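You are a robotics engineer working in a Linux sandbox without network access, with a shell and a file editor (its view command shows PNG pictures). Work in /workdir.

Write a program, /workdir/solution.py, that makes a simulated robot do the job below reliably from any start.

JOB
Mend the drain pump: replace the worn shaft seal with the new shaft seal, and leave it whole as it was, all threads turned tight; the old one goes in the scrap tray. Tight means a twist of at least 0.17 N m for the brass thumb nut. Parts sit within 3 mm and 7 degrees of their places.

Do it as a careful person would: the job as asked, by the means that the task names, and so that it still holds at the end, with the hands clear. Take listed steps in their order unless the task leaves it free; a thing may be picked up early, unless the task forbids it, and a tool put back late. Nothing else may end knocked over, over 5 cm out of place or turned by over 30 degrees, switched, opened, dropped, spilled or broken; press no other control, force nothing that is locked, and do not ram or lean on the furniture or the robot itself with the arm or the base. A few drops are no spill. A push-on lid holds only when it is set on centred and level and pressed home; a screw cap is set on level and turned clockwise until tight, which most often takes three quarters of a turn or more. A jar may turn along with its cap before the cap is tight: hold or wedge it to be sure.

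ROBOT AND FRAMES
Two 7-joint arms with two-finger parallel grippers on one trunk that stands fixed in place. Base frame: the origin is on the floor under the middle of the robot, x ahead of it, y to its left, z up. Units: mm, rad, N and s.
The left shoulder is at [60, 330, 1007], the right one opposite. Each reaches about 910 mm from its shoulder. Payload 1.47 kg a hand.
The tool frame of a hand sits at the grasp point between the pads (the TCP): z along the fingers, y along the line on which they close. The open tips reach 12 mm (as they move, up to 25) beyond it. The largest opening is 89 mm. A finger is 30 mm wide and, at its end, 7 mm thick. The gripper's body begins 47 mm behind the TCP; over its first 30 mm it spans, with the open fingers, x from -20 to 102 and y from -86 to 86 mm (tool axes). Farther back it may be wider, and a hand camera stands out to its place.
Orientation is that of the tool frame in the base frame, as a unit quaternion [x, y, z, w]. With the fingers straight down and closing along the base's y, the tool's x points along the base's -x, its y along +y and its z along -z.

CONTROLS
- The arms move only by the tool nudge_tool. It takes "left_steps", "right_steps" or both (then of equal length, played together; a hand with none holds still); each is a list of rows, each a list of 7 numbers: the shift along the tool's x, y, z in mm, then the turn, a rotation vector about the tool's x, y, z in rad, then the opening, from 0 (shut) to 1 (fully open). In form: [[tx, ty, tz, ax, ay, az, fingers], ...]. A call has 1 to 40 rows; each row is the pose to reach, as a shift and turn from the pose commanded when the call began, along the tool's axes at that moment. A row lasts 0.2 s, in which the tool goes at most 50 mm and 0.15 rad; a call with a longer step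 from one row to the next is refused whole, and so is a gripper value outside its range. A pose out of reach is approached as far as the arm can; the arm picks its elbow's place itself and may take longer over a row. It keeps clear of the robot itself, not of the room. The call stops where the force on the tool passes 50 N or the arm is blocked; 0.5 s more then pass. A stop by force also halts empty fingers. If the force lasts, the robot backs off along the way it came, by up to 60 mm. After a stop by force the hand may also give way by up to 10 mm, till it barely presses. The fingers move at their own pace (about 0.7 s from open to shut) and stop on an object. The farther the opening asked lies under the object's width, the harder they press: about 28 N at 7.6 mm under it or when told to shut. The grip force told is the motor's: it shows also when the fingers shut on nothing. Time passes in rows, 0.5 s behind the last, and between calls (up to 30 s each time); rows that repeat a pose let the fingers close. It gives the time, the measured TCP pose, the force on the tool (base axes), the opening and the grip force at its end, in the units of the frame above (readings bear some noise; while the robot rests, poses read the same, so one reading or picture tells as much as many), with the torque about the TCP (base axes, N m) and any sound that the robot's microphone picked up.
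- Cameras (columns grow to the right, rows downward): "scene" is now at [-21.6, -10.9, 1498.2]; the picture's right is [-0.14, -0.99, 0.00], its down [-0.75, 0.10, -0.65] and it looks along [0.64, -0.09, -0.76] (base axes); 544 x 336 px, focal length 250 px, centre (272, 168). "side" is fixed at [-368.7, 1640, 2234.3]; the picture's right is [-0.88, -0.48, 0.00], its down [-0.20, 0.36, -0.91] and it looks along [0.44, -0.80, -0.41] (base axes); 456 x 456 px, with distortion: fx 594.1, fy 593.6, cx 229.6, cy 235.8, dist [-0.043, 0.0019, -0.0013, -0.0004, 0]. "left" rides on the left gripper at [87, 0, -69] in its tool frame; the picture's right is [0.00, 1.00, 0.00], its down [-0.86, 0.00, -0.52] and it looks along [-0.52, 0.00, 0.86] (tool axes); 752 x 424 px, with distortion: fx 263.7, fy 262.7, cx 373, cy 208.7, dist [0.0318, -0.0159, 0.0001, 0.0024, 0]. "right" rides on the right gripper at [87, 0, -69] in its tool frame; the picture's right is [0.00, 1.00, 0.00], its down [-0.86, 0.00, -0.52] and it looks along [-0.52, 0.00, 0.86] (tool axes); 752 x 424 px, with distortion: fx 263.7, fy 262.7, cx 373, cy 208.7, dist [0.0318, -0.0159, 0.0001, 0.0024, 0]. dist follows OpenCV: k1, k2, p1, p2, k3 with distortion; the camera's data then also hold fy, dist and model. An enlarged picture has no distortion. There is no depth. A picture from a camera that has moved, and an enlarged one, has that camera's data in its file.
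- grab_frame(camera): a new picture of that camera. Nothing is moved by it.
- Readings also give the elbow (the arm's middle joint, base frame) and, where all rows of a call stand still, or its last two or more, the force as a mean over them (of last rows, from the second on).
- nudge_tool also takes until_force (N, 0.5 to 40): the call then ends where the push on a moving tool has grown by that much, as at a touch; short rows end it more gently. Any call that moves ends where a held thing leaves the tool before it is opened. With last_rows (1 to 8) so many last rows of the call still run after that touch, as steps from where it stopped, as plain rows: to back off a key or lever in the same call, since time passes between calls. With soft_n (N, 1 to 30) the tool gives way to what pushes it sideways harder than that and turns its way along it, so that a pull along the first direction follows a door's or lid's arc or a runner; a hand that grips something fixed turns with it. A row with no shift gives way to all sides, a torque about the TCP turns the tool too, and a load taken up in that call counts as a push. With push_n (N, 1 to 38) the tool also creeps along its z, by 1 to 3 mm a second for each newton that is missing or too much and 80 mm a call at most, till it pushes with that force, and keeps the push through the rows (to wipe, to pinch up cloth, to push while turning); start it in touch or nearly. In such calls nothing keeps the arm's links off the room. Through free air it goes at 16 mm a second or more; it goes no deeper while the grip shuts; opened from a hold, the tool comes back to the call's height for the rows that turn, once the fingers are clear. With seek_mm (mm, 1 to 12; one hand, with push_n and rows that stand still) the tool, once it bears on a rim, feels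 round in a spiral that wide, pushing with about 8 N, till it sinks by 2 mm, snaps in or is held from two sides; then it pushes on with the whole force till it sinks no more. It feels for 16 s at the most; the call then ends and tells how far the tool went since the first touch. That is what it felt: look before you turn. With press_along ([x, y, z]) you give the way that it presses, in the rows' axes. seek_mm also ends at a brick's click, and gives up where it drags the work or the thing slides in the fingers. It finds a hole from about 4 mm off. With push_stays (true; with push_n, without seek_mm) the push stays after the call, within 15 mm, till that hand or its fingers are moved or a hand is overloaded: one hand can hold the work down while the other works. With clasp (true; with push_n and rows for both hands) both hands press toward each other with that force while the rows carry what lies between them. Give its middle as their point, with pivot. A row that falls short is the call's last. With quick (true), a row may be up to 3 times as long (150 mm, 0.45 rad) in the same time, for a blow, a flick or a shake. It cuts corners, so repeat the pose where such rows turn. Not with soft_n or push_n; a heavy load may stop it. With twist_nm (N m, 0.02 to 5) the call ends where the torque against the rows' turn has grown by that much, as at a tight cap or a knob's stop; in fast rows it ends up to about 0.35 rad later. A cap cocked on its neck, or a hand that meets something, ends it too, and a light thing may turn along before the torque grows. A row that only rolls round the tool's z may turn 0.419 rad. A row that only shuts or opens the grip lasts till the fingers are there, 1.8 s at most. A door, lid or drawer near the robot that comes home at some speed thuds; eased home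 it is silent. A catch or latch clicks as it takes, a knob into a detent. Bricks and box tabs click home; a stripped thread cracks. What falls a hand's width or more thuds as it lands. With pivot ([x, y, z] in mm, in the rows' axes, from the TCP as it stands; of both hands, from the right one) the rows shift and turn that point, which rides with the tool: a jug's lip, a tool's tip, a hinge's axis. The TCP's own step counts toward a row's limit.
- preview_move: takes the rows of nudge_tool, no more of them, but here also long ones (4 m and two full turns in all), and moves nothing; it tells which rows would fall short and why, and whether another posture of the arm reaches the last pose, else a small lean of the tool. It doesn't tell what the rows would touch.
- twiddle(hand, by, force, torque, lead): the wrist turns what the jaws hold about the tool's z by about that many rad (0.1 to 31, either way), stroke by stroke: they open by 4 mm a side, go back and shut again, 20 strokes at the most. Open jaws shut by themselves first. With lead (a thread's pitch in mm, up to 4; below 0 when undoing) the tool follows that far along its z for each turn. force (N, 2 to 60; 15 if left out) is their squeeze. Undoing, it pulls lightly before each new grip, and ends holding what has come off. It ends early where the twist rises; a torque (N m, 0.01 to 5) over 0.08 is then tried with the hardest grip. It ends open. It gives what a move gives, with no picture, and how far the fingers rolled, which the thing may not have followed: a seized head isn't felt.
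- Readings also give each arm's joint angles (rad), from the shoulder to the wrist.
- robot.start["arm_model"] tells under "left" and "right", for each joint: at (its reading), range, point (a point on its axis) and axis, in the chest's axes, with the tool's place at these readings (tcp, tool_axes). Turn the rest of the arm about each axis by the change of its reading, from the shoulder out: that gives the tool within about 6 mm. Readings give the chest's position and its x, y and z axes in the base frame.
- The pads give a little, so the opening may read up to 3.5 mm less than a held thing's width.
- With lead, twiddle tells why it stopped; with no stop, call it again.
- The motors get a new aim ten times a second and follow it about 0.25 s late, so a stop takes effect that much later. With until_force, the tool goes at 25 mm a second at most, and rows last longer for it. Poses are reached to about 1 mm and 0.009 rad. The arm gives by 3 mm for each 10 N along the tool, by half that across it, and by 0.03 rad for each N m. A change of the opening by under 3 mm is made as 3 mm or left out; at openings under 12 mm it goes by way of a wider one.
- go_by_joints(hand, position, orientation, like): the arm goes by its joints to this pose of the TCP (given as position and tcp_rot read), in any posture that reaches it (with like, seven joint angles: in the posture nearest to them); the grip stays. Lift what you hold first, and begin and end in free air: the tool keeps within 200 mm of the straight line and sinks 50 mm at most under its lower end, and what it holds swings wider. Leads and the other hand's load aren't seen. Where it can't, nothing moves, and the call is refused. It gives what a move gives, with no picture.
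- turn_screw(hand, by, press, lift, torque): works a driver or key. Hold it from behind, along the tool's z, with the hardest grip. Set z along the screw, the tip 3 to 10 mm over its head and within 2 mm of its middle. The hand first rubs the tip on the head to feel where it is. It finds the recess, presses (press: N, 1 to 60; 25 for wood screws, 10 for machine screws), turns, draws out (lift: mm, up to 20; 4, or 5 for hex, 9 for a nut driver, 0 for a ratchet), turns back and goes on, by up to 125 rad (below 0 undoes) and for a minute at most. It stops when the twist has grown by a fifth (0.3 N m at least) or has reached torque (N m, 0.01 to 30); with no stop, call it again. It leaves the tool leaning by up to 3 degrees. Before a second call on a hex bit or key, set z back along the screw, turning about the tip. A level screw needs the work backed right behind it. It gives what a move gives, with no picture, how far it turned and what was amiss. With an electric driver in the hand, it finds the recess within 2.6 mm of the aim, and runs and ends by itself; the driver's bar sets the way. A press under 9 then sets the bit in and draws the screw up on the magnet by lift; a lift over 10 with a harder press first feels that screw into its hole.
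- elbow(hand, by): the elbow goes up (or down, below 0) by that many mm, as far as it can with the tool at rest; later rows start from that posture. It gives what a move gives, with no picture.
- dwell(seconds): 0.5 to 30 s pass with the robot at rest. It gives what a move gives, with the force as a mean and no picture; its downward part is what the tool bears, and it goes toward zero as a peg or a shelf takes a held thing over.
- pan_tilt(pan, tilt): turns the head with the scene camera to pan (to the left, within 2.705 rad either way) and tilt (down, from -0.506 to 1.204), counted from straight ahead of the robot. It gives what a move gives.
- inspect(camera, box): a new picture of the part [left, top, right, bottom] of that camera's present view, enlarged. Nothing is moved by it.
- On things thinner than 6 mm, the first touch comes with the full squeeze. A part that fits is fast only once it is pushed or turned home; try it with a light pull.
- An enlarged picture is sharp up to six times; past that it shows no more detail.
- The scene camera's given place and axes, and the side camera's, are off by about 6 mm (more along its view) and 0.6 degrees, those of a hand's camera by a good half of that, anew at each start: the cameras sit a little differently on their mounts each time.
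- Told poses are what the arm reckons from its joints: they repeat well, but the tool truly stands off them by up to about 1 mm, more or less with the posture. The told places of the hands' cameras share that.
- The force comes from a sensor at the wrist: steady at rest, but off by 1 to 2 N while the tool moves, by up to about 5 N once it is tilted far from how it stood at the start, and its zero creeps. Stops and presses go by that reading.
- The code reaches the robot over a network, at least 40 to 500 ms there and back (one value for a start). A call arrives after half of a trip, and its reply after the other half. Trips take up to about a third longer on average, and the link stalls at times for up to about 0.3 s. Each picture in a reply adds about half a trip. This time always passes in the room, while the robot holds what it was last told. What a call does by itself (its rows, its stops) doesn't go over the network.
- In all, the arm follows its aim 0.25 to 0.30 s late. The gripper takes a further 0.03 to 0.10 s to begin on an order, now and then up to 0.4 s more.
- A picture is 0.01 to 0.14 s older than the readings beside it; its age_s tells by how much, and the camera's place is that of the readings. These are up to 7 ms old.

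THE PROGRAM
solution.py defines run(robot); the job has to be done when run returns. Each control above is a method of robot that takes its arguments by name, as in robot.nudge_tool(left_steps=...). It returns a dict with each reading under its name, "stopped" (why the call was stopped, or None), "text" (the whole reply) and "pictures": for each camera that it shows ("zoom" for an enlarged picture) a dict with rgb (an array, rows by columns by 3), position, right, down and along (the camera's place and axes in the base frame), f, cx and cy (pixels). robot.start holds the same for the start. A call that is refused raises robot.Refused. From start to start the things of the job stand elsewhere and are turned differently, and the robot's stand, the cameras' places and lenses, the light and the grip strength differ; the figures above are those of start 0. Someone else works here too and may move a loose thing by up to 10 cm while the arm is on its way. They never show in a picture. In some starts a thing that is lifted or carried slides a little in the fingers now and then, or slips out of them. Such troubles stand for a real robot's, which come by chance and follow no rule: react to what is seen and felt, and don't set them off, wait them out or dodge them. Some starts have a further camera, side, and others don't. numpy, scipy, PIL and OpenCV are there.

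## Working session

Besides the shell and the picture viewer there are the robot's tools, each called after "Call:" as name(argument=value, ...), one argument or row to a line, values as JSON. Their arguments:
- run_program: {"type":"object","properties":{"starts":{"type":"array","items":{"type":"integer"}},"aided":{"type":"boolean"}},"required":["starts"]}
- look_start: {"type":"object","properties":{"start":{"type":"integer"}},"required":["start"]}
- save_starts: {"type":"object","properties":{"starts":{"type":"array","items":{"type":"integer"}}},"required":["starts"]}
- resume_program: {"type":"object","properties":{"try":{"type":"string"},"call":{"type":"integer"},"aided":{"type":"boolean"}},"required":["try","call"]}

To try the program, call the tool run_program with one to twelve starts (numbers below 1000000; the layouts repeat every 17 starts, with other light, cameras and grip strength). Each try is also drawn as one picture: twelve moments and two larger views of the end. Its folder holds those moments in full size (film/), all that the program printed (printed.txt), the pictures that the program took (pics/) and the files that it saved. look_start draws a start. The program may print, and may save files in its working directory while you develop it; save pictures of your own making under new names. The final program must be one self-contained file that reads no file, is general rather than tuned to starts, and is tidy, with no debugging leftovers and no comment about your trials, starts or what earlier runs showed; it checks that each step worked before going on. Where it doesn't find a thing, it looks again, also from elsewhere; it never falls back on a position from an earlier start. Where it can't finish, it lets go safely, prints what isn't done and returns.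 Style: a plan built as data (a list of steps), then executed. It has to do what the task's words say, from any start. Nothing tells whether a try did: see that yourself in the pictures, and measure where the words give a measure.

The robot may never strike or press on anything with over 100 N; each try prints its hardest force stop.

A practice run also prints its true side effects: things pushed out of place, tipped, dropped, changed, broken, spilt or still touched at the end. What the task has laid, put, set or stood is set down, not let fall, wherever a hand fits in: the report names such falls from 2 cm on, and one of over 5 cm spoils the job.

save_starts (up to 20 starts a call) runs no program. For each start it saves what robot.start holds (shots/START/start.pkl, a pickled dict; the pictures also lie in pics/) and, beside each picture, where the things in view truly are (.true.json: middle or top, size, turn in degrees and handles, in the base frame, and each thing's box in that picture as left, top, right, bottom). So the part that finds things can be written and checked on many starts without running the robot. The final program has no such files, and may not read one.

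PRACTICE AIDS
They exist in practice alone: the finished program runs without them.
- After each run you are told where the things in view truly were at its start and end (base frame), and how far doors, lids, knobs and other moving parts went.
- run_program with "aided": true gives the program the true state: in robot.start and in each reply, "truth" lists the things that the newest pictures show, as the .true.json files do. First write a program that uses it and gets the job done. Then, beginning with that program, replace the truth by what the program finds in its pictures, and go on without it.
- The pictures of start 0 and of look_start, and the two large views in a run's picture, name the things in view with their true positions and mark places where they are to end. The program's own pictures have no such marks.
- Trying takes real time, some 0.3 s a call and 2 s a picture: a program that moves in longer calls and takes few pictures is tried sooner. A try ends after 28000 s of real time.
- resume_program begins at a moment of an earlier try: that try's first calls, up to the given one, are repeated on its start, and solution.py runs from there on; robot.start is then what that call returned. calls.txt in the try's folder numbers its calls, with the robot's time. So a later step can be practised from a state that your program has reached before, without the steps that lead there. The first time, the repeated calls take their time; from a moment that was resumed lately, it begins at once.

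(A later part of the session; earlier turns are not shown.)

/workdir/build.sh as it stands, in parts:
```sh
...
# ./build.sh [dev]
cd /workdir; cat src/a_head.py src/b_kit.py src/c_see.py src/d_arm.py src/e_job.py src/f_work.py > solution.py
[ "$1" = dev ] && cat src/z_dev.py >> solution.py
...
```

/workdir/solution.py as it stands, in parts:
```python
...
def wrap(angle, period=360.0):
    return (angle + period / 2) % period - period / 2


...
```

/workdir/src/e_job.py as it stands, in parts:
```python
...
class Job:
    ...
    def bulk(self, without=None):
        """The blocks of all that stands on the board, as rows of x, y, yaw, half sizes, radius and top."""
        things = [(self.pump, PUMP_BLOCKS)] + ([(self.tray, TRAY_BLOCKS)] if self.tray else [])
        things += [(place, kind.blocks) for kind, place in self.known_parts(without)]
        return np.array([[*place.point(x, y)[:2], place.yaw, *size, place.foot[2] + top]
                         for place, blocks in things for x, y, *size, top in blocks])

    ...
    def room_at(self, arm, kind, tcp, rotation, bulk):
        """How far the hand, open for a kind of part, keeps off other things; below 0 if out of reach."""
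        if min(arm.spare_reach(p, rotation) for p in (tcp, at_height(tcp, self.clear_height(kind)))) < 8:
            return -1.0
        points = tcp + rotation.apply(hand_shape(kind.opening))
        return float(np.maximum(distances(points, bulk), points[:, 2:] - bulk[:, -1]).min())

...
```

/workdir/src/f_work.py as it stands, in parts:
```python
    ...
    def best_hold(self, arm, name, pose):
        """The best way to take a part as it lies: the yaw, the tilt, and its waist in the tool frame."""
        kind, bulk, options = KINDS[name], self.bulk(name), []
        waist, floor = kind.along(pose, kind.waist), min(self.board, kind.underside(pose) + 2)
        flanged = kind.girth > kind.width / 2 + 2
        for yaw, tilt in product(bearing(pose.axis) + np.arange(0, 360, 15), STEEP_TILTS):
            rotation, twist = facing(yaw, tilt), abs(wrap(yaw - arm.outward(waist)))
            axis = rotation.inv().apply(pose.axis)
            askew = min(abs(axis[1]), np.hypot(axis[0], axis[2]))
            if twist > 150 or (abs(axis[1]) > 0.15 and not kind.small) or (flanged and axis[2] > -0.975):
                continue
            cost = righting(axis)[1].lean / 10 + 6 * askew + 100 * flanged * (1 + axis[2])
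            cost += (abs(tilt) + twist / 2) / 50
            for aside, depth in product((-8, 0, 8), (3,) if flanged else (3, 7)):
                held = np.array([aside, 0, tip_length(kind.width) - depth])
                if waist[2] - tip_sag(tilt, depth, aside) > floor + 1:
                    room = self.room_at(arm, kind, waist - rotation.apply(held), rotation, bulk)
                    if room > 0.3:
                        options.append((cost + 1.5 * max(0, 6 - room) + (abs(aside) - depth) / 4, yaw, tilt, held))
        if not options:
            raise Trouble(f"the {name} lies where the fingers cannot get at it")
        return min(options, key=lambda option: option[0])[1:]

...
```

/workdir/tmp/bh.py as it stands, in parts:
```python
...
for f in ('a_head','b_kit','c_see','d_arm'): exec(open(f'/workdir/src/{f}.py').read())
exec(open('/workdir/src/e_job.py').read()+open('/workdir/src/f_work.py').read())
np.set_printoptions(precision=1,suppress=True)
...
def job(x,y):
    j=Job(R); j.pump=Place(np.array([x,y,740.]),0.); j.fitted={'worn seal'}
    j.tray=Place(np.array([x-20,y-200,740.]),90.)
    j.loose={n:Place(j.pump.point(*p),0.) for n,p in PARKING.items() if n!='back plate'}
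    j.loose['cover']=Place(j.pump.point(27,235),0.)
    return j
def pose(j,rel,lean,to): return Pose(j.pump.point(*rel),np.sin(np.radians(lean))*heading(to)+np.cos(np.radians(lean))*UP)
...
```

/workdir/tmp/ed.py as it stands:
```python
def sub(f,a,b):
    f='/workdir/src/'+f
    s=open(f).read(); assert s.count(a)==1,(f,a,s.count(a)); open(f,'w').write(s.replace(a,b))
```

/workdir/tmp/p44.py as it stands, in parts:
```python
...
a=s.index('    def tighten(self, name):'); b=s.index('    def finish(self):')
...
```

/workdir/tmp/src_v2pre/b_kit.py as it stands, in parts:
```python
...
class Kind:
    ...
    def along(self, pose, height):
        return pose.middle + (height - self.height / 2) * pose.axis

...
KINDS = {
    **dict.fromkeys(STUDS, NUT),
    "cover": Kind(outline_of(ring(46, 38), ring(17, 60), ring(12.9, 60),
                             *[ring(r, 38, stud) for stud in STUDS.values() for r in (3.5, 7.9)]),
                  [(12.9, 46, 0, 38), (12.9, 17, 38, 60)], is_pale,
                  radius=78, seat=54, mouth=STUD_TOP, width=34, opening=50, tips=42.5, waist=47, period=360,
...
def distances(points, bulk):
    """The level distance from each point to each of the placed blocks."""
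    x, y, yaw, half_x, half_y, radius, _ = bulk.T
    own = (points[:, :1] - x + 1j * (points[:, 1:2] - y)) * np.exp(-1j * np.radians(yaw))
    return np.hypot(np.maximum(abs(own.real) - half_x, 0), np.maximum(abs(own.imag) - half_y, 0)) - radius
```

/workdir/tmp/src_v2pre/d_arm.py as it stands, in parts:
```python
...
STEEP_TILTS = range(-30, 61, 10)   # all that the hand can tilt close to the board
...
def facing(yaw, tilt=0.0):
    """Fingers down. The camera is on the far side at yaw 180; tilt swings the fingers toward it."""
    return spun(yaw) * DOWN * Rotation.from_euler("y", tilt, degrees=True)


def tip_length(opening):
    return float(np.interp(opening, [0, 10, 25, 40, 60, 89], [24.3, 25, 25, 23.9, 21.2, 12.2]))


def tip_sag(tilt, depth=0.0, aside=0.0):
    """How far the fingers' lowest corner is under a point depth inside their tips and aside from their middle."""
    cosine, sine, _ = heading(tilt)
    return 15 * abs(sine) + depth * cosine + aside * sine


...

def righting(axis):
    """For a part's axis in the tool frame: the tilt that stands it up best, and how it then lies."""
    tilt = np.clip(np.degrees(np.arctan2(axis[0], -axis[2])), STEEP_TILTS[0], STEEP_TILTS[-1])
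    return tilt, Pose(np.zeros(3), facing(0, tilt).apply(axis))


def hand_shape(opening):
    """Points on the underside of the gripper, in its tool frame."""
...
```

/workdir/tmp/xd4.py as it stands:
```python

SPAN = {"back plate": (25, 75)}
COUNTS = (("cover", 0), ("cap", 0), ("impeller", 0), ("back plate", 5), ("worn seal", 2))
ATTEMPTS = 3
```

Call:
run_program(
  starts=[8,10,14,4],
  aided=true,
)

```text
start 8: the program ran to its end; ended at 657 s after 414 calls; force stops 0; side effects: none; picture: runs/033_start8/film.png
truly, at the start (base frame, mm): new shaft seal middle [557.0, -3.0, 748.0], turned 0.0 degrees; back plate middle [665.0, 130.0, 798.0], turned -90.0 degrees; pump cover middle [661.0, 130.0, 824.0], turned -90.0 degrees; brass thumb nut middle [720.0, 130.0, 840.0], turned -90.0 degrees; brass thumb nut middle [642.0, 180.0, 840.0], turned -90.0 degrees; brass thumb nut middle [642.0, 80.0, 840.0], turned -90.0 degrees; scrap tray top [605.0, -106.0, 744.0], turned -166.0 degrees; scrap tray middle [605.0, -106.0, 752.0], turned -166.0 degrees; pump kit board middle [620.0, 130.0, 735.0], turned -90.0 degrees; pump motor middle [665.0, 130.0, 792.0], turned -90.0 degrees
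truly, at the end (base frame, mm): new shaft seal middle [557.0, -3.0, 748.0], turned 0.0 degrees; back plate middle [647.0, 178.0, 831.0], turned -88.0 degrees; impeller middle [557.0, 334.0, 750.0], turned -90.0 degrees; pump cover middle [692.0, 365.0, 770.0], turned -94.0 degrees; impeller cap middle [587.0, 399.0, 746.0], turned -90.0 degrees; brass thumb nut middle [491.0, 385.0, 748.0], turned -133.0 degrees; brass thumb nut middle [491.0, 265.0, 748.0], turned -146.0 degrees; brass thumb nut middle [491.0, 325.0, 748.0], turned -135.0 degrees; worn shaft seal middle [665.0, 130.0, 796.0], turned -90.0 degrees; scrap tray top [605.0, -106.0, 744.0], turned -166.0 degrees; pump motor middle [665.0, 130.0, 792.0], turned -90.0 degrees; pump kit board middle [620.0, 130.0, 735.0], turned -90.0 degrees; scrap tray middle [605.0, -106.0, 752.0], turned -166.0 degrees; leaflet middle [936.0, 118.0, 863.0], turned -84.0 degrees
find back plate: the back plate lies where the fingers cannot get at it
find back plate: the back plate lies where the fingers cannot get at it
find back plate: the back plate lies where the fingers cannot get at it
back plate 0 False 656.6

start 10: the program ran to its end; ended at 1471 s after 830 calls; force stops 0; side effects: none; picture: runs/033_start10/film.png
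truly, at the start (base frame, mm): new shaft seal middle [538.0, 88.0, 748.0], turned 118.0 degrees; back plate middle [665.0, 130.0, 798.0], turned -90.0 degrees; pump cover middle [661.0, 130.0, 824.0], turned -90.0 degrees; brass thumb nut middle [720.0, 130.0, 840.0], turned -90.0 degrees; brass thumb nut middle [642.0, 180.0, 840.0], turned -90.0 degrees; brass thumb nut middle [642.0, 80.0, 840.0], turned -90.0 degrees; scrap tray top [509.0, -137.0, 744.0], turned -65.0 degrees; scrap tray middle [509.0, -137.0, 752.0], turned -65.0 degrees; pump kit board middle [620.0, 130.0, 735.0], turned -90.0 degrees; pump motor middle [665.0, 130.0, 792.0], turned -90.0 degrees
truly, at the end (base frame, mm): new shaft seal middle [538.0, 88.0, 748.0], turned 118.0 degrees; back plate middle [646.0, 178.0, 831.0], turned 157.0 degrees; impeller middle [558.0, 336.0, 750.0], turned -90.0 degrees; pump cover middle [691.0, 365.0, 770.0], turned -90.0 degrees; impeller cap middle [585.0, 399.0, 746.0], turned -90.0 degrees; brass thumb nut middle [491.0, 386.0, 748.0], turned -133.0 degrees; brass thumb nut middle [491.0, 266.0, 748.0], turned -146.0 degrees; brass thumb nut middle [491.0, 326.0, 748.0], turned -137.0 degrees; worn shaft seal middle [665.0, 130.0, 796.0], turned -90.0 degrees; scrap tray top [509.0, -137.0, 744.0], turned -65.0 degrees; pump motor middle [665.0, 130.0, 792.0], turned -90.0 degrees; pump kit board middle [620.0, 130.0, 735.0], turned -90.0 degrees; leaflet middle [929.0, 148.0, 863.0], turned -96.0 degrees; scrap tray middle [509.0, -137.0, 752.0], turned -65.0 degrees
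back plate 0 True 887.9
back plate 1 True 1006.4
back plate 2 True 1187.6
back plate 3 True 1387.0
find back plate: the back plate lies where the fingers cannot get at it
find back plate: the back plate lies where the fingers cannot get at it
find back plate: the back plate lies where the fingers cannot get at it
back plate 4 False 1469.7

start 14: the program ran to its end; ended at 983 s after 510 calls; force stops 0; side effects: none; picture: runs/033_start14/film.png
truly, at the start (base frame, mm): new shaft seal middle [487.0, 159.0, 748.0], turned -143.0 degrees; back plate middle [615.0, 180.0, 798.0], turned -90.0 degrees; pump cover middle [611.0, 180.0, 824.0], turned -90.0 degrees; brass thumb nut middle [670.0, 180.0, 840.0], turned -90.0 degrees; brass thumb nut middle [592.0, 230.0, 840.0], turned -90.0 degrees; brass thumb nut middle [592.0, 130.0, 840.0], turned -90.0 degrees; scrap tray top [499.0, -89.0, 744.0], turned 27.0 degrees; scrap tray middle [499.0, -89.0, 752.0], turned 27.0 degrees
truly, at the end (base frame, mm): new shaft seal middle [487.0, 159.0, 748.0], turned -143.0 degrees; back plate middle [596.0, 229.0, 831.0], turned -110.0 degrees; impeller middle [507.0, 384.0, 750.0], turned -90.0 degrees; pump cover middle [643.0, 414.0, 770.0], turned -90.0 degrees; impeller cap middle [538.0, 450.0, 746.0], turned -90.0 degrees; brass thumb nut middle [442.0, 435.0, 748.0], turned -142.0 degrees; brass thumb nut middle [442.0, 315.0, 748.0], turned -150.0 degrees; brass thumb nut middle [442.0, 375.0, 748.0], turned -142.0 degrees; worn shaft seal middle [615.0, 180.0, 796.0], turned -90.0 degrees; scrap tray top [499.0, -89.0, 744.0], turned 27.0 degrees; pump motor middle [615.0, 180.0, 792.0], turned -90.0 degrees; pump kit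 board middle [570.0, 180.0, 735.0], turned -90.0 degrees; leaflet middle [893.0, 189.0, 863.0], turned -81.0 degrees; scrap tray middle [499.0, -89.0, 752.0], turned 27.0 degrees
back plate 0 True 886.1
find back plate: the back plate lies where the fingers cannot get at it
find back plate: the back plate lies where the fingers cannot get at it
find back plate: the back plate lies where the fingers cannot get at it
back plate 1 False 981.8

start 4: the program ran to its end; ended at 981 s after 572 calls; force stops 0; side effects: none; picture: runs/033_start4/film.png
truly, at the start (base frame, mm): new shaft seal middle [456.0, -100.0, 748.0], turned -143.0 degrees; back plate middle [615.0, 130.0, 798.0], turned -90.0 degrees; pump cover middle [611.0, 130.0, 824.0], turned -90.0 degrees; brass thumb nut middle [670.0, 130.0, 840.0], turned -90.0 degrees; brass thumb nut middle [592.0, 180.0, 840.0], turned -90.0 degrees; brass thumb nut middle [592.0, 80.0, 840.0], turned -90.0 degrees; scrap tray top [591.0, -61.0, 744.0], turned 125.0 degrees; scrap tray middle [591.0, -61.0, 752.0], turned 125.0 degrees; pump motor middle [615.0, 130.0, 792.0], turned -90.0 degrees; pump kit board middle [570.0, 130.0, 735.0], turned -90.0 degrees
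truly, at the end (base frame, mm): new shaft seal middle [456.0, -100.0, 748.0], turned -143.0 degrees; back plate middle [607.0, 181.0, 832.0], turned -121.0 degrees; impeller middle [507.0, 335.0, 750.0], turned -90.0 degrees; pump cover middle [643.0, 365.0, 770.0], turned -90.0 degrees; impeller cap middle [537.0, 400.0, 746.0], turned -90.0 degrees; brass thumb nut middle [441.0, 385.0, 748.0], turned -122.0 degrees; brass thumb nut middle [441.0, 266.0, 748.0], turned -130.0 degrees; brass thumb nut middle [442.0, 326.0, 748.0], turned -120.0 degrees; worn shaft seal middle [616.0, 130.0, 796.0], turned -90.0 degrees; scrap tray top [591.0, -61.0, 744.0], turned 125.0 degrees; pump motor middle [616.0, 130.0, 792.0], turned -90.0 degrees; pump kit board middle [570.0, 130.0, 735.0], turned -90.0 degrees; scrap tray middle [591.0, -61.0, 752.0], turned 125.0 degrees; leaflet middle [886.0, 177.0, 863.0], turned -86.0 degrees
back plate 0 True 789.3
back plate 1 True 891.7
find back plate: the back plate lies where the fingers cannot get at it
find back plate: the back plate lies where the fingers cannot get at it
find back plate: the back plate lies where the fingers cannot get at it
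back plate 2 False 979.9
```

```bash
cd /workdir && for d in runs/033_start*; do echo "== $d"; grep "SOUGHT back\|LETGO\|< best_hold" $d/log.txt | sed 's/  */ /g' | cut -c1-150 | uniq -f1 | head -24; done; python3 - <<'EOF'
import cv2,glob,numpy as np
ims=[]
for s in (8,10,14,4):
    fs=sorted(glob.glob(f'/workdir/runs/033_start{s}/pics/*zoom*.png'),key=lambda f:int(f.split('/')[-1].split('_')[0]))[-2:]
    ims.append(np.vstack([cv2.resize(cv2.imread(f),(400,400)) for f in fs]))
cv2.imwrite('/workdir/tmp/a.png',np.hstack(ims))
EOF
```

```text
== runs/033_start10
 733.1 LETGO back plate foot rel [-26.3 92. 113.6] moving [-35.09 123.22 -0. ]
 746.5 SOUGHT back plate rel [-20.47 52.44 90. ] tilt 58 err [-0.58 0.73 0.74] lean 58 to 72
 746.5 < best_hold left back plate Pose([643.42 183.73 830.74],lean 58 to 72) = (72.39,60,[ 0. 0. 20.63])
 878.4 SOUGHT back plate rel [-50.47 139.44 10. ] tilt 0 err [-0.8 -0.22 -0.53] lean 0 to -105
 907.7 LETGO back plate foot rel [-19.36 69.1 113.8 ] moving [-49.28 173.06 0. ]
 920.9 SOUGHT back plate rel [-31.47 106.44 15. ] tilt 6 err [-0.65 0.19 -0.06] lean 6 to 92
 920.9 < best_hold left back plate Pose([632.35 237.19 754.94],lean 6 to 92) = (272.27,-10,[ 0. 0. 20.63])
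 997.0 SOUGHT back plate rel [-48.47 139.44 10. ] tilt 0 err [-0.78 0.79 0.35] lean 1 to 142
 1026.5 LETGO back plate foot rel [-19.03 65.46 113.8 ] moving [-46.55 163.46 0. ]
 1041.0 SOUGHT back plate rel [-19.47 51.44 91. ] tilt 56 err [-0.14 0.42 -0.15] lean 56 to 61
 1041.0 < best_hold left back plate Pose([644.86 182.42 830.85],lean 56 to 61) = (60.81,60,[ 0. 0. 20.63])
 1178.8 SOUGHT back plate rel [-49.47 139.44 10. ] tilt 0 err [-0.56 0.83 -0.45] lean 1 to 152
 1207.1 LETGO back plate foot rel [-10.48 35.89 114. ] moving [-41.06 144.19 -0. ]
 1233.4 SOUGHT back plate rel [ 0.53 0.44 58. ] tilt 0 err [-0.88 -0.03 -0.68] lean 0 to 169
 1233.4 < best_hold left back plate Pose([664.12 130.97 797.32],lean 0 to 169) = (483.60,0,[ 0. 0. 20.63])
 1377.8 SOUGHT back plate rel [-49.47 139.44 10. ] tilt 0 err [-0.6 0.42 -0.04] lean 0 to -136
 1407.1 LETGO back plate foot rel [-20.86 70.41 113.9 ] moving [-50.57 177.59 0. ]
 1420.6 SOUGHT back plate rel [-18.47 47.44 91. ] tilt 53 err [-0.87 0.85 -0.43] lean 53 to -18
 1450.2 SOUGHT back plate rel [-18.47 47.44 91. ] tilt 53 err [-0.83 0.21 -0.5 ] lean 53 to -17
 1469.7 SOUGHT back plate rel [-18.47 47.44 91. ] tilt 53 err [-0.68 0.89 0.34] lean 53 to -17
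== runs/033_start14
 737.8 LETGO back plate foot rel [-10.47 38.11 114.5 ] moving [-42.04 150.22 -0. ]
 778.0 SOUGHT back plate rel [-0.88 0.33 57.8 ] tilt 0 err [ 0.29 -0.77 -0.02] lean 1 to 171
 778.0 < best_hold left back plate Pose([615.29 178.23 797.98],lean 1 to 171) = (486.07,0,[ 0. 0. 20.63])
 876.8 SOUGHT back plate rel [-48.88 141.33 9.8 ] tilt 0 err [ 0.56 -1.1 0.02] lean 0 to -38
 908.3 LETGO back plate foot rel [-20.78 74.36 114.7 ] moving [-41.16 147.07 -0. ]
 924.0 SOUGHT back plate rel [-19.88 50.33 90.8 ] tilt 55 err [ 0.73 -0.34 0.18] lean 55 to -27
 952.5 SOUGHT back plate rel [-19.88 50.33 90.8 ] tilt 55 err [ 0.77 -0.6 -0.44] lean 55 to -27
 981.8 SOUGHT back plate rel [-19.88 50.33 90.8 ] tilt 55 err [ 0.94 -0.56 0.05] lean 55 to -27
== runs/033_start4
 675.5 LETGO back plate foot rel [-10.07 35.47 114.1 ] moving [-51.23 180.34 0. ]
 696.7 SOUGHT back plate rel [ 0.67 -0.8 58.2 ] tilt 0 err [-0.43 1.2 -0.36] lean 0 to 155
 696.7 < best_hold left back plate Pose([615.57 132.2 797.64],lean 0 to 155) = (485.39,0,[ 0. 0. 20.63])
 780.8 SOUGHT back plate rel [-49.33 138.2 10.2 ] tilt 0 err [-0.66 1.49 -0.17] lean 0 to -172
 808.0 LETGO back plate foot rel [-20.91 71.09 113.7 ] moving [-40.5 142.58 0. ]
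 830.5 SOUGHT back plate rel [-32.33 113.2 14.2 ] tilt 6 err [-0.74 1.75 0.3 ] lean 6 to 90
 830.5 < best_hold left back plate Pose([582.26 246.75 754.3 ],lean 6 to 90) = (270.02,-10,[ 0. 0. 20.63])
 883.3 SOUGHT back plate rel [-49.33 139.2 10.2 ] tilt 0 err [-0.63 1.15 -0.21] lean 0 to -179
 910.2 LETGO back plate foot rel [-17.5 62.54 114.1 ] moving [-35.51 125.02 -0. ]
 932.9 SOUGHT back plate rel [-8.33 49.2 92.2 ] tilt 59 err [-0.5 1.13 -0.33] lean 59 to 11
 951.2 SOUGHT back plate rel [-8.33 49.2 92.2 ] tilt 59 err [-0.56 0.95 -0.08] lean 59 to 11
 979.9 SOUGHT back plate rel [-8.33 49.2 92.2 ] tilt 59 err [-0.48 1.08 -0.27] lean 59 to 11
== runs/033_start8
 607.7 LETGO back plate foot rel [-20.73 73.27 113.09] moving [-42.45 147.66 0. ]
 619.0 SOUGHT back plate rel [-17.67 48.34 91. ] tilt 50 err [-0.7 -0.2 -0.06] lean 50 to -4
 634.1 SOUGHT back plate rel [-17.67 48.34 91. ] tilt 50 err [-0.68 0.02 -0.06] lean 50 to -4
 656.6 SOUGHT back plate rel [-17.67 48.34 91. ] tilt 50 err [-0.68 0.01 0.03] lean 50 to -4
```

View /workdir/tmp/a.png

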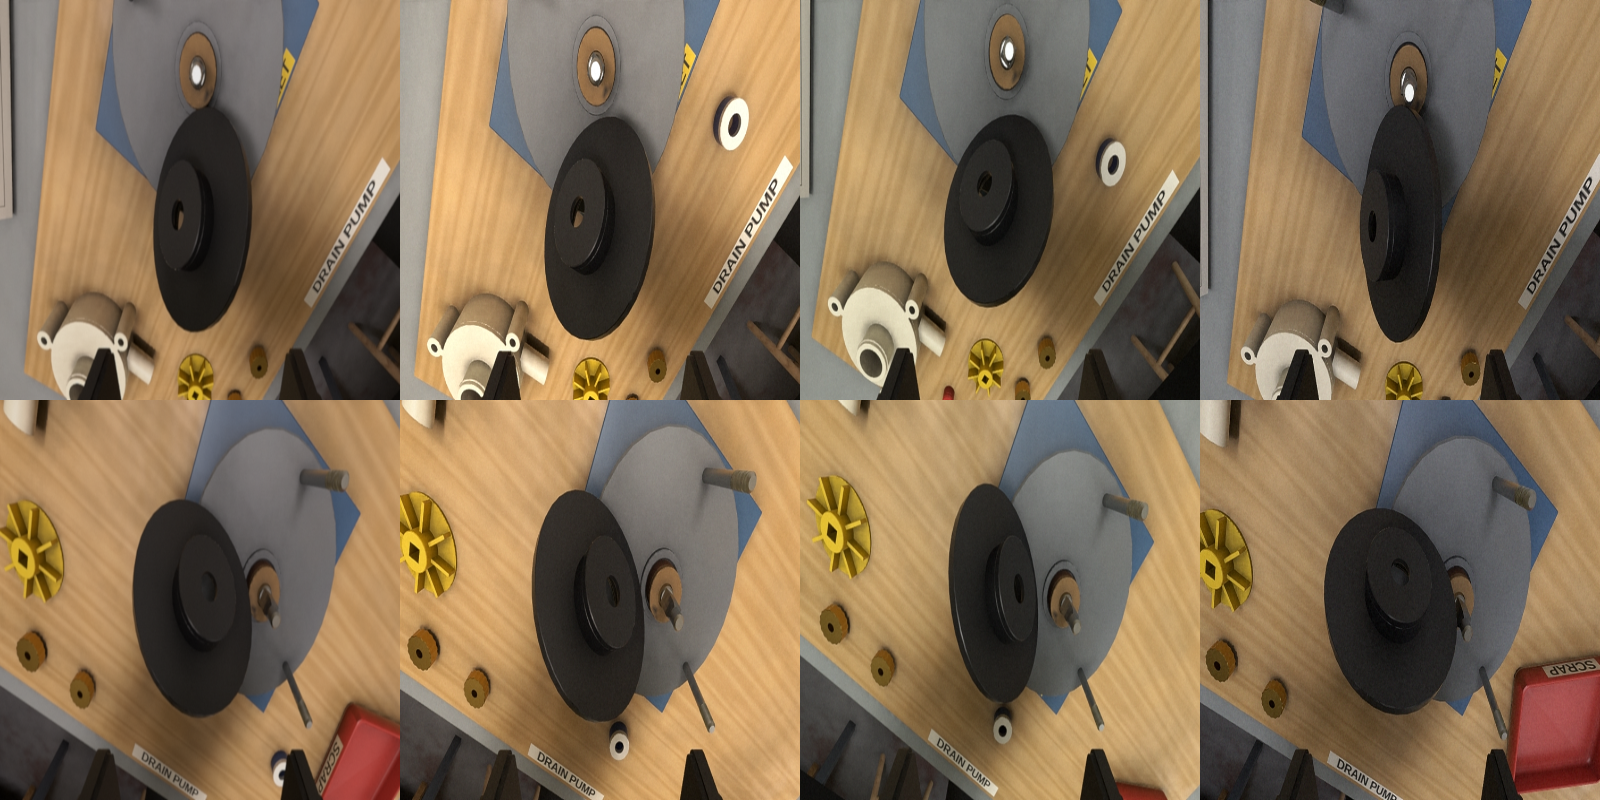

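```bash
cd /workdir/tmp && cat > p52.py <<'EOF'
from ed import sub
sub('f_work.py','''        flanged = kind.girth > kind.width / 2 + 2
        for yaw, tilt''','''        flanged = kind.girth > kind.width / 2 + 2   # then only its hub fits between the jaws
        grips = list(product((-11, -6, 0, 6, 11), [3]) if flanged else product((-8, 0, 8), (3, 7)))
        for yaw, tilt''')
sub('f_work.py','''            askew = min(abs(axis[1]), np.hypot(axis[0], axis[2]))
            if twist > 150 or (abs(axis[1]) > 0.15 and not kind.small) or (flanged and axis[2] > -0.975):
                continue
            cost = righting(axis)[1].lean / 10 + 6 * askew + 100 * flanged * (1 + axis[2])
            cost += (abs(tilt) + twist / 2) / 50
            for aside, depth in product((-8, 0, 8), (3,) if flanged else (3, 7)):
                held = np.array([aside, 0, tip_length(kind.width) - depth])
                if waist[2] - tip_sag(tilt, depth, aside) > floor + 1:
''','''            askew, slant = min(abs(axis[1]), np.hypot(axis[0], axis[2])), slant_of(axis)
            if twist > 150 or (abs(axis[1]) > 0.15 and not kind.small) or (flanged and not -35 < slant < 65):
                continue
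            cost = righting(axis)[1].lean / 10 + 6 * askew + flanged * abs(slant) / 8 + (abs(tilt) + twist / 2) / 50
            for aside, depth in grips:
                held = np.array([aside, 0, tip_length(kind.width) - depth])
                on_flange = flanged and kind.waist - tip_sag(slant, depth, aside) < kind.tubes[0][3] + 1.5
                if waist[2] - tip_sag(tilt, depth, aside) > floor + 1 and not on_flange:
''')
sub('d_arm.py','''def righting(axis):
    """For a part's axis in the tool frame: the tilt that stands it up best, and how it then lies."""
    tilt = np.clip(np.degrees(np.arctan2(axis[0], -axis[2])), STEEP_TILTS[0], STEEP_TILTS[-1])
''','''def slant_of(axis):
    """For a part's axis in the tool frame: its angle to the fingers, counted like the hand's tilt."""
    return float(np.degrees(np.arctan2(axis[0], -axis[2])))


def righting(axis):
    """For a part's axis in the tool frame: the tilt that stands it up best, and how it then lies."""
    tilt = np.clip(slant_of(axis), STEEP_TILTS[0], STEEP_TILTS[-1])
''')
EOF
python3 p52.py && cd .. && cat > tmp/bh2.py <<'EOF'
exec(open('/workdir/tmp/bh.py').read().split("if __name__")[0])
for x,y in ((665,130),(615,180),(715,80),(665,-20),(715,130)):
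    j=job(x,y); out=[]
    for name,rel,lean,to in [('back plate',*a) for a in (((-33,58,89),70,145),((-18.5,47.4,91),53,-18),((-8.3,49.2,92),59,11),((-13.6,60.8,92),61,48),((-19.5,51.4,91),56,61),((-25,40,91),58,-80),((0,0,58),0,100),((-31.5,106,15),6,92))]+[('cover',(-34,64,71.5),58,118)]:
        if name=='cover': j.loose.pop('cover'); j.fitted|={'cap','impeller','back plate'}
        p=pose(j,rel,lean,to)
        try:
            yaw,tilt,held=j.best_hold(j.left,name,p); out.append('%d/%d a%d s%d'%(wrap(yaw),tilt,held[0],slant_of(facing(yaw,tilt).inv().apply(p.axis))))
        except Trouble as e: out.append('NONE')
    print(x,y,' | '.join(out))
EOF
python3 tmp/bh2.py; ./build.sh dev; cat tmp/xdrop.py tmp/xd3.py tmp/xd4.py >> solution.py && python3 -m py_compile solution.py
```

```text
665 130 145/60 a6 s-10 | NONE | -169/-10 a-11 s49 | -132/-30 a-11 s31 | 61/60 a0 s3 | -80/40 a11 s-18 | 120/0 a0 s0 | -88/-10 a0 s-3 | 118/60 a0 s1
615 180 145/60 a6 s-10 | NONE | -169/-20 a-11 s39 | 48/50 a6 s-10 | 61/60 a0 s3 | -80/50 a0 s-7 | 120/0 a0 s0 | -88/-10 a0 s-3 | 118/60 a0 s1
715 80 145/60 a6 s-10 | NONE | -169/0 a-11 s59 | -132/-10 a-11 s51 | -119/-20 a-11 s36 | 100/-10 a-11 s48 | 120/0 a0 s0 | -88/-10 a0 s-3 | 118/60 a0 s1
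665 -20 145/60 a6 s-10 | NONE | -169/0 a-11 s59 | -132/-20 a-11 s40 | 61/60 a0 s3 | 100/-10 a-11 s48 | 120/0 a0 s0 | -88/-10 a0 s-3 | 118/60 a0 s1
715 130 145/60 a6 s-10 | NONE | -169/0 a-11 s59 | -132/-10 a-11 s51 | -119/-20 a-11 s36 | 100/-20 a-11 s38 | 120/0 a0 s0 | -88/-10 a0 s-3 | 118/60 a0 s1
1741 solution.py
```

```bash
cd /workdir && cat > tmp/bh3.py <<'EOF'
exec(open('/workdir/tmp/bh.py').read().split("if __name__")[0])
j=job(665,130); k=KINDS['back plate']
for rel,lean,to in (((-18.5,47.4,91),53,-18),((-19.9,50.3,91),55,-27),((-17.7,48.3,91),50,-4)):
    p=pose(j,rel,lean,to); w=k.along(p,k.waist); bulk=j.bulk('back plate')
    for yaw,tilt,aside in ((to+180,-20,-11),(to+180,-10,-11),(to+180,0,-11),(to+180,10,-11)):
        rot=facing(yaw,tilt); tcp=w-rot.apply([aside,0,tip_length(42)-3])
        pts=tcp+rot.apply(hand_shape(k.opening)); M=np.maximum(distances(pts,bulk),pts[:,2:]-bulk[:,-1]); i,b=np.unravel_index(M.argmin(),M.shape)
        print(to,tilt,'room %.1f'%j.room_at(j.left,k,tcp,rot,bulk),'min %.1f'%M.min(),hand_shape(k.opening)[i],pts[i]-j.pump.foot,'block',b)
EOF
python3 tmp/bh3.py
```

```text
-18 -20 room -1.0 min -0.9 [15.  43.5  6.6] [-1.9 -3.7 97.1] block 2
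-18 -10 room -1.7 min -1.7 [15.  36.5 21.6] [-3.3  4.1 87.3] block 2
-18 0 room -2.2 min -2.2 [15.  36.5 21.6] [-2.8  3.9 91.8] block 2
-18 10 room -1.6 min -1.6 [15.  36.5 21.6] [-3.   4.  96.4] block 2
-27 -20 room -1.0 min 4.8 [15.  43.5  6.6] [-11.4  -2.8  97. ] block 2
-27 -10 room 5.7 min 5.7 [15.  43.5  6.6] [-12.5  -2.3 102. ] block 2
-27 0 room 5.1 min 5.1 [15.  36.5 21.6] [-11.1   4.9  91.7] block 2
-27 10 room 5.4 min 5.4 [15.  36.5 21.6] [-11.3   5.   96.3] block 2
-4 -20 room -1.0 min 4.1 [15.  43.5  6.6] [10.7  2.7 97.2] block 2
-4 -10 room 4.2 min 4.2 [15.  43.5  6.6] [  9.5   2.8 102.2] block 2
-4 0 room 5.7 min 5.7 [15.  36.5 21.6] [ 8.   9.9 92. ] block 2
-4 10 room 5.6 min 5.6 [15.  36.5 21.6] [ 7.8  9.9 96.5] block 2
```

Call:
run_program(
  starts=[8,14,4,11],
  aided=true,
)

```text
start 8: the program ran to its end; ended at 1489 s after 1023 calls; force stops 0; side effects: none; picture: runs/034_start8/film.png
truly, at the start (base frame, mm): new shaft seal middle [557.0, -3.0, 748.0], turned 0.0 degrees; back plate middle [665.0, 130.0, 798.0], turned -90.0 degrees; pump cover middle [661.0, 130.0, 824.0], turned -90.0 degrees; brass thumb nut middle [720.0, 130.0, 840.0], turned -90.0 degrees; brass thumb nut middle [642.0, 180.0, 840.0], turned -90.0 degrees; brass thumb nut middle [642.0, 80.0, 840.0], turned -90.0 degrees; scrap tray top [605.0, -106.0, 744.0], turned -166.0 degrees; scrap tray middle [605.0, -106.0, 752.0], turned -166.0 degrees; pump kit board middle [620.0, 130.0, 735.0], turned -90.0 degrees; pump motor middle [665.0, 130.0, 792.0], turned -90.0 degrees
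truly, at the end (base frame, mm): new shaft seal middle [557.0, -3.0, 748.0], turned 0.0 degrees; back plate middle [643.0, 183.0, 830.0], turned -138.0 degrees; impeller middle [558.0, 335.0, 750.0], turned -90.0 degrees; pump cover middle [691.0, 365.0, 770.0], turned -90.0 degrees; impeller cap middle [585.0, 400.0, 746.0], turned -90.0 degrees; brass thumb nut middle [491.0, 385.0, 748.0], turned -135.0 degrees; brass thumb nut middle [491.0, 265.0, 748.0], turned -147.0 degrees; brass thumb nut middle [491.0, 326.0, 748.0], turned -135.0 degrees; worn shaft seal middle [665.0, 130.0, 796.0], turned -90.0 degrees; scrap tray top [605.0, -106.0, 744.0], turned -166.0 degrees; pump kit board middle [620.0, 130.0, 735.0], turned -90.0 degrees; pump motor middle [665.0, 130.0, 792.0], turned -90.0 degrees; scrap tray middle [605.0, -106.0, 752.0], turned -166.0 degrees
back plate 0 True 701.4
find back plate: the back plate slipped out of the fingers
back plate 1 True 826.6
back plate 2 True 938.0
back plate 3 True 1037.2
find back plate: the back plate is not to be seen
find back plate: the back plate is not to be seen
find back plate: the back plate is not to be seen
back plate 4 False 1488.7

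start 14: the program ran to its end; ended at 1944 s after 1096 calls; force stops 0; side effects: none; picture: runs/034_start14/film.png
truly, at the start (base frame, mm): new shaft seal middle [487.0, 159.0, 748.0], turned -143.0 degrees; back plate middle [615.0, 180.0, 798.0], turned -90.0 degrees; pump cover middle [611.0, 180.0, 824.0], turned -90.0 degrees; brass thumb nut middle [670.0, 180.0, 840.0], turned -90.0 degrees; brass thumb nut middle [592.0, 230.0, 840.0], turned -90.0 degrees; brass thumb nut middle [592.0, 130.0, 840.0], turned -90.0 degrees; scrap tray top [499.0, -89.0, 744.0], turned 27.0 degrees; scrap tray middle [499.0, -89.0, 752.0], turned 27.0 degrees
truly, at the end (base frame, mm): new shaft seal middle [487.0, 159.0, 748.0], turned -143.0 degrees; back plate middle [567.0, 320.0, 750.0], turned -167.0 degrees; impeller middle [509.0, 384.0, 750.0], turned -90.0 degrees; pump cover middle [642.0, 413.0, 770.0], turned -90.0 degrees; brass thumb nut middle [442.0, 315.0, 748.0], turned -152.0 degrees; brass thumb nut middle [441.0, 375.0, 748.0], turned -139.0 degrees; worn shaft seal middle [480.0, 11.0, 748.0], turned -5.0 degrees; scrap tray top [499.0, -89.0, 744.0], turned 27.0 degrees; scrap tray middle [499.0, -89.0, 752.0], turned 27.0 degrees; pump kit board middle [570.0, 180.0, 735.0], turned -90.0 degrees; pump motor middle [616.0, 180.0, 792.0], turned -90.0 degrees; leaflet middle [893.0, 189.0, 863.0], turned -81.0 degrees
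back plate 0 True 876.6
back plate 1 True 987.4
find back plate: the back plate slipped out of the fingers
back plate 2 True 1198.1
back plate 3 True 1296.2
back plate 4 True 1416.1
worn seal 0 True 1725.1
worn seal 1 True 1916.5

start 4: the program ran to its end; ended at 1699 s after 1037 calls; force stops 0; side effects: none; picture: runs/034_start4/film.png
truly, at the start (base frame, mm): new shaft seal middle [456.0, -100.0, 748.0], turned -143.0 degrees; back plate middle [615.0, 130.0, 798.0], turned -90.0 degrees; pump cover middle [611.0, 130.0, 824.0], turned -90.0 degrees; brass thumb nut middle [670.0, 130.0, 840.0], turned -90.0 degrees; brass thumb nut middle [592.0, 180.0, 840.0], turned -90.0 degrees; brass thumb nut middle [592.0, 80.0, 840.0], turned -90.0 degrees; scrap tray top [591.0, -61.0, 744.0], turned 125.0 degrees; scrap tray middle [591.0, -61.0, 752.0], turned 125.0 degrees; pump motor middle [615.0, 130.0, 792.0], turned -90.0 degrees; pump kit board middle [570.0, 130.0, 735.0], turned -90.0 degrees
truly, at the end (base frame, mm): new shaft seal middle [456.0, -100.0, 748.0], turned -143.0 degrees; back plate middle [566.0, 270.0, 750.0], turned -148.0 degrees; impeller middle [507.0, 335.0, 750.0], turned -90.0 degrees; pump cover middle [671.0, 356.0, 770.0], turned -90.0 degrees; brass thumb nut middle [441.0, 385.0, 748.0], turned -142.0 degrees; brass thumb nut middle [442.0, 265.0, 748.0], turned -151.0 degrees; brass thumb nut middle [441.0, 325.0, 748.0], turned -139.0 degrees; worn shaft seal middle [481.0, -1.0, 748.0], turned -102.0 degrees; scrap tray top [591.0, -61.0, 744.0], turned 125.0 degrees; scrap tray middle [591.0, -61.0, 752.0], turned 125.0 degrees; pump kit board middle [570.0, 130.0, 735.0], turned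 -90.0 degrees; pump motor middle [615.0, 130.0, 792.0], turned -90.0 degrees; leaflet middle [886.0, 177.0, 863.0], turned -86.0 degrees
back plate 0 True 784.9
back plate 1 True 894.2
back plate 2 True 1021.9
back plate 3 True 1127.6
back plate 4 True 1232.3
worn seal 0 True 1501.6
worn seal 1 True 1676.0

start 11: the program ran to its end; ended at 1529 s after 962 calls; force stops 0; side effects: none; picture: runs/034_start11/film.png
truly, at the start (base frame, mm): new shaft seal middle [606.0, 23.0, 748.0], turned 91.0 degrees; back plate middle [665.0, 180.0, 798.0], turned -90.0 degrees; pump cover middle [661.0, 180.0, 824.0], turned -90.0 degrees; brass thumb nut middle [720.0, 180.0, 840.0], turned -90.0 degrees; brass thumb nut middle [642.0, 230.0, 840.0], turned -90.0 degrees; brass thumb nut middle [642.0, 130.0, 840.0], turned -90.0 degrees; scrap tray top [710.0, -65.0, 744.0], turned -90.0 degrees; scrap tray middle [710.0, -65.0, 752.0], turned -90.0 degrees; pump kit board middle [620.0, 180.0, 735.0], turned -90.0 degrees; pump motor middle [665.0, 180.0, 792.0], turned -90.0 degrees
truly, at the end (base frame, mm): new shaft seal middle [606.0, 23.0, 748.0], turned 91.0 degrees; back plate middle [616.0, 320.0, 750.0], turned -173.0 degrees; impeller middle [558.0, 385.0, 750.0], turned -90.0 degrees; pump cover middle [692.0, 415.0, 770.0], turned -90.0 degrees; brass thumb nut middle [492.0, 436.0, 748.0], turned -139.0 degrees; brass thumb nut middle [491.0, 316.0, 748.0], turned -152.0 degrees; brass thumb nut middle [492.0, 376.0, 748.0], turned -142.0 degrees; worn shaft seal middle [528.0, 0.0, 748.0], turned -4.0 degrees; scrap tray middle [710.0, -65.0, 752.0], turned -90.0 degrees; pump kit board middle [620.0, 180.0, 735.0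], turned -90.0 degrees; pump motor middle [665.0, 180.0, 792.0], turned -90.0 degrees; leaflet middle [940.0, 153.0, 863.0], turned -89.0 degrees
back plate 0 True 757.6
back plate 1 True 867.4
back plate 2 True 984.6
back plate 3 True 1077.2
back plate 4 True 1177.1
worn seal 0 True 1392.6
worn seal 1 True 1507.5
```

```bash
cd /workdir; for d in runs/034_start*; do echo "== $d"; grep "SOUGHT back\|< best_hold left back\|TROUBLE" $d/log.txt | grep -v "tilt 0 err.*lean [01] " | sed 's/  */ /g; s/ at \[.*//; s/Pose([^)]*)//' | cut -c1-130 | uniq -f1 | head -24; done; grep -v "TRUTH\|unpin\|#" runs/034_start8/log.txt | awk '$1>1040 && $1<1200' | cut -c1-190 | head -24
```

```text
== runs/034_start11
 685.4 SOUGHT back plate rel [-20.4 52.59 90.9 ] tilt 53 err [ 0.22 0.1 -0.48] lean 53 to 35
 685.4 < best_hold left back plate  = (215.29,-20,[-11. 0. 20.63])
 788.8 SOUGHT back plate rel [-23.4 53.59 89.9 ] tilt 58 err [ 0.31 -0.1 0.01] lean 57 to 98
 788.8 < best_hold left back plate  = (98.29,60,[ 0. 0. 20.63])
 898.8 SOUGHT back plate rel [-19.4 50.59 90.9 ] tilt 55 err [ 0.1 0.65 -0.26] lean 55 to 41
 898.8 < best_hold left back plate  = (220.63,-30,[-11. 0. 20.63])
 1015.5 SOUGHT back plate rel [73.6 89.59 15.9 ] tilt 7 err [ 0.07 0.67 -1.35] lean 7 to 69
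 1015.5 < best_hold left back plate  = (249.03,-10,[ 0. 0. 20.63])
 1108.1 SOUGHT back plate rel [55.6 98.59 14.9 ] tilt 7 err [0.19 0.51 0.8 ] lean 7 to 92
 1108.1 < best_hold left back plate  = (272.35,-10,[ 0. 0. 20.63])
== runs/034_start14
 779.5 < best_hold left back plate  = (122.84,0,[ 0. 0. 20.63])
 913.8 SOUGHT back plate rel [50.25 89.72 33.6 ] tilt 34 err [ 0.96 -0.78 0.65] lean 35 to 56
 913.8 < best_hold left back plate  = (55.80,30,[ 0. 0. 20.63])
 1058.8 SOUGHT back plate rel [-22.75 53.72 89.6 ] tilt 61 err [ 0.95 -0.71 0.69] lean 61 to 89
 1058.8 < best_hold left back plate  = (88.87,60,[ 0. 0. 20.63])
 1097.2 TROUBLE Trouble('the back plate slipped out of the fingers')
 1111.3 SOUGHT back plate rel [-23.75 52.72 94.6 ] tilt 36 err [ 0.63 -0.67 0.12] lean 36 to 97
 1111.3 < best_hold left back plate  = (96.85,40,[ 0. 0. 20.63])
 1234.5 SOUGHT back plate rel [ 52.25 105.72 14.6 ] tilt 6 err [ 1.05 -0.48 0.31] lean 6 to 95
 1234.5 < best_hold left back plate  = (275.25,-10,[ 0. 0. 20.63])
 1331.8 SOUGHT back plate rel [-18.75 52.72 90.6 ] tilt 52 err [ 0.19 -1.14 0.28] lean 52 to 4
 1331.8 < best_hold left back plate  = (184.31,-10,[-11. 0. 20.63])
== runs/034_start4
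 699.9 SOUGHT back plate rel [-0.36 1.01 88.5 ] tilt 34 err [-0.18 1.54 -0.8 ] lean 34 to 110
 699.9 < best_hold left back plate  = (109.67,30,[ 0. 0. 20.63])
 828.7 SOUGHT back plate rel [49.64 93.01 33.5 ] tilt 32 err [ 0.06 1.35 -0.67] lean 33 to 56
 828.7 < best_hold left back plate  = (55.81,30,[ 0. 0. 20.63])
 928.0 SOUGHT back plate rel [-20.36 52.01 91.5 ] tilt 53 err [-0.34 1.33 -0.49] lean 54 to 42
 928.0 < best_hold left back plate  = (41.74,50,[ 0. 0. 20.63])
 1052.7 SOUGHT back plate rel [55.64 89.01 33.5 ] tilt 33 err [-0.5 1. -0.45] lean 33 to 56
 1052.7 < best_hold left back plate  = (55.96,30,[ 0. 0. 20.63])
 1158.8 SOUGHT back plate rel [58.64 88.01 33.5 ] tilt 32 err [-0.2 1.76 -1.41] lean 32 to 55
 1158.8 < best_hold left back plate  = (55.37,30,[ 0. 0. 20.63])
== runs/034_start8
 631.4 SOUGHT back plate rel [-18.04 51.8 90.8 ] tilt 47 err [-0.38 -0.1 0.78] lean 47 to 16
 631.4 < best_hold left back plate  = (196.05,-10,[-11. 0. 20.63])
 728.7 SOUGHT back plate rel [ 32.96 106.8 14.8 ] tilt 6 err [ 0.42 -0.41 -0.17] lean 6 to 93
 728.7 < best_hold left back plate  = (92.90,10,[ 0. 0. 20.63])
 745.8 TROUBLE Trouble('the back plate slipped out of the fingers')
 764.2 SOUGHT back plate rel [ 32.96 108.8 14.8 ] tilt 6 err [-0.06 -0.67 0.14] lean 6 to 96
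 764.2 < best_hold left back plate  = (276.08,-10,[ 0. 0. 20.63])
 851.8 SOUGHT back plate rel [50.96 82.8 35.8 ] tilt 37 err [-0.53 -0.63 0.04] lean 37 to 56
 851.8 < best_hold left back plate  = (236.10,-10,[-11. 0. 20.63])
 967.0 SOUGHT back plate rel [-34.04 55.8 89.8 ] tilt 67 err [-0.43 -0.02 0.14] lean 67 to 153
 967.0 < best_hold left back plate  = (153.02,60,[ 0. 0. 20.63])
 1197.6 SOUGHT back plate rel [-22.04 52.8 89.8 ] tilt 61 MISSED
 1197.6 TROUBLE Missing('the back plate is not to be seen')
 1348.0 SOUGHT back plate rel [-22.04 52.8 89.8 ] tilt 61 MISSED
 1348.0 TROUBLE Missing('the back plate is not to be seen')
 1488.7 SOUGHT back plate rel [-22.04 52.8 89.8 ] tilt 61 MISSED
 1488.7 TROUBLE Missing('the back plate is not to be seen')
 1045.3 < grip left back plate Place([615.42 269.55 740.2 ],-0.06) 179.94 5 = True
 1052.0 LETGO back plate foot rel [-22.36  76.78 113.8 ] moving [-54.68 192.11   0.  ]
 1053.6 DROPPED the back plate slipped out of the fingers
 1053.6 STEP find back plate call 718
 1053.6 > find back plate
 1053.6 > seek back plate
 1057.8 < sightings - [664.56 130.13 740.2 ] = ([646.68 170.64 812.26])
 1057.8 > examine back plate [646.68 170.64 812.26]
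 1063.4 < sightings - [646.68 170.64 812.26] = ([656.73 151.73 832.45])
 1063.4 < spot_pose - [646.68 170.64 812.26] = (Pose([642.64 183.11 830.7 ],lean 61 to 100),0.67)
 1063.4 < spot_pose - [656.73 151.73 832.45] = (Pose([669.14 145.7  838.52],lean 103 to -112),0.25)
 1063.4 < colour_share - Pose([642.64 183.11 830.7 ],lean 61 to 100) = 0.52
 1072.8 < sightings - [725.04 130.14 740.2 ] = ([847.78 216.03 768.01])
 1072.8 > examine back plate [847.78 216.03 768.01]
 1078.6 < sightings - [847.78 216.03 768.01] = ([850.76 210.42 776.3 ])
 1078.6 < spot_pose - [847.78 216.03 768.01] = (Pose([848.19 225.55 760.16],lean 98 to 176),0.40)
 1078.6 < spot_pose - [850.76 210.42 776.3 ] = (Pose([846.74 220.46 768.78],lean 83 to -4),0.40)
 1088.1 < sightings - [525.02 110.34 740.2 ] = ([641.8  165.56 810.4 ])
 1088.1 > examine back plate [641.8  165.56 810.4 ]
 1093.7 < sightings - [641.8  165.56 810.4 ] = ([653.63 151.21 823.07])
 1093.7 < spot_pose - [641.8  165.56 810.4 ] = (Pose([642.54 182.74 830.21],lean 61 to 99),0.60)
 1093.7 < spot_pose - [653.63 151.21 823.07] = (Pose([655.84 131.4  838.84],lean 90 to 156),0.20)
 1093.7 < colour_share - Pose([642.54 182.74 830.21],lean 61 to 99) = 0.54
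 1106.5 < sightings - [644.87 -39.78 740.2 ] = ([627.73 103.84 887.05],[646.64 172.62 780.82],[630.92 184.38 821.31],..6)
```

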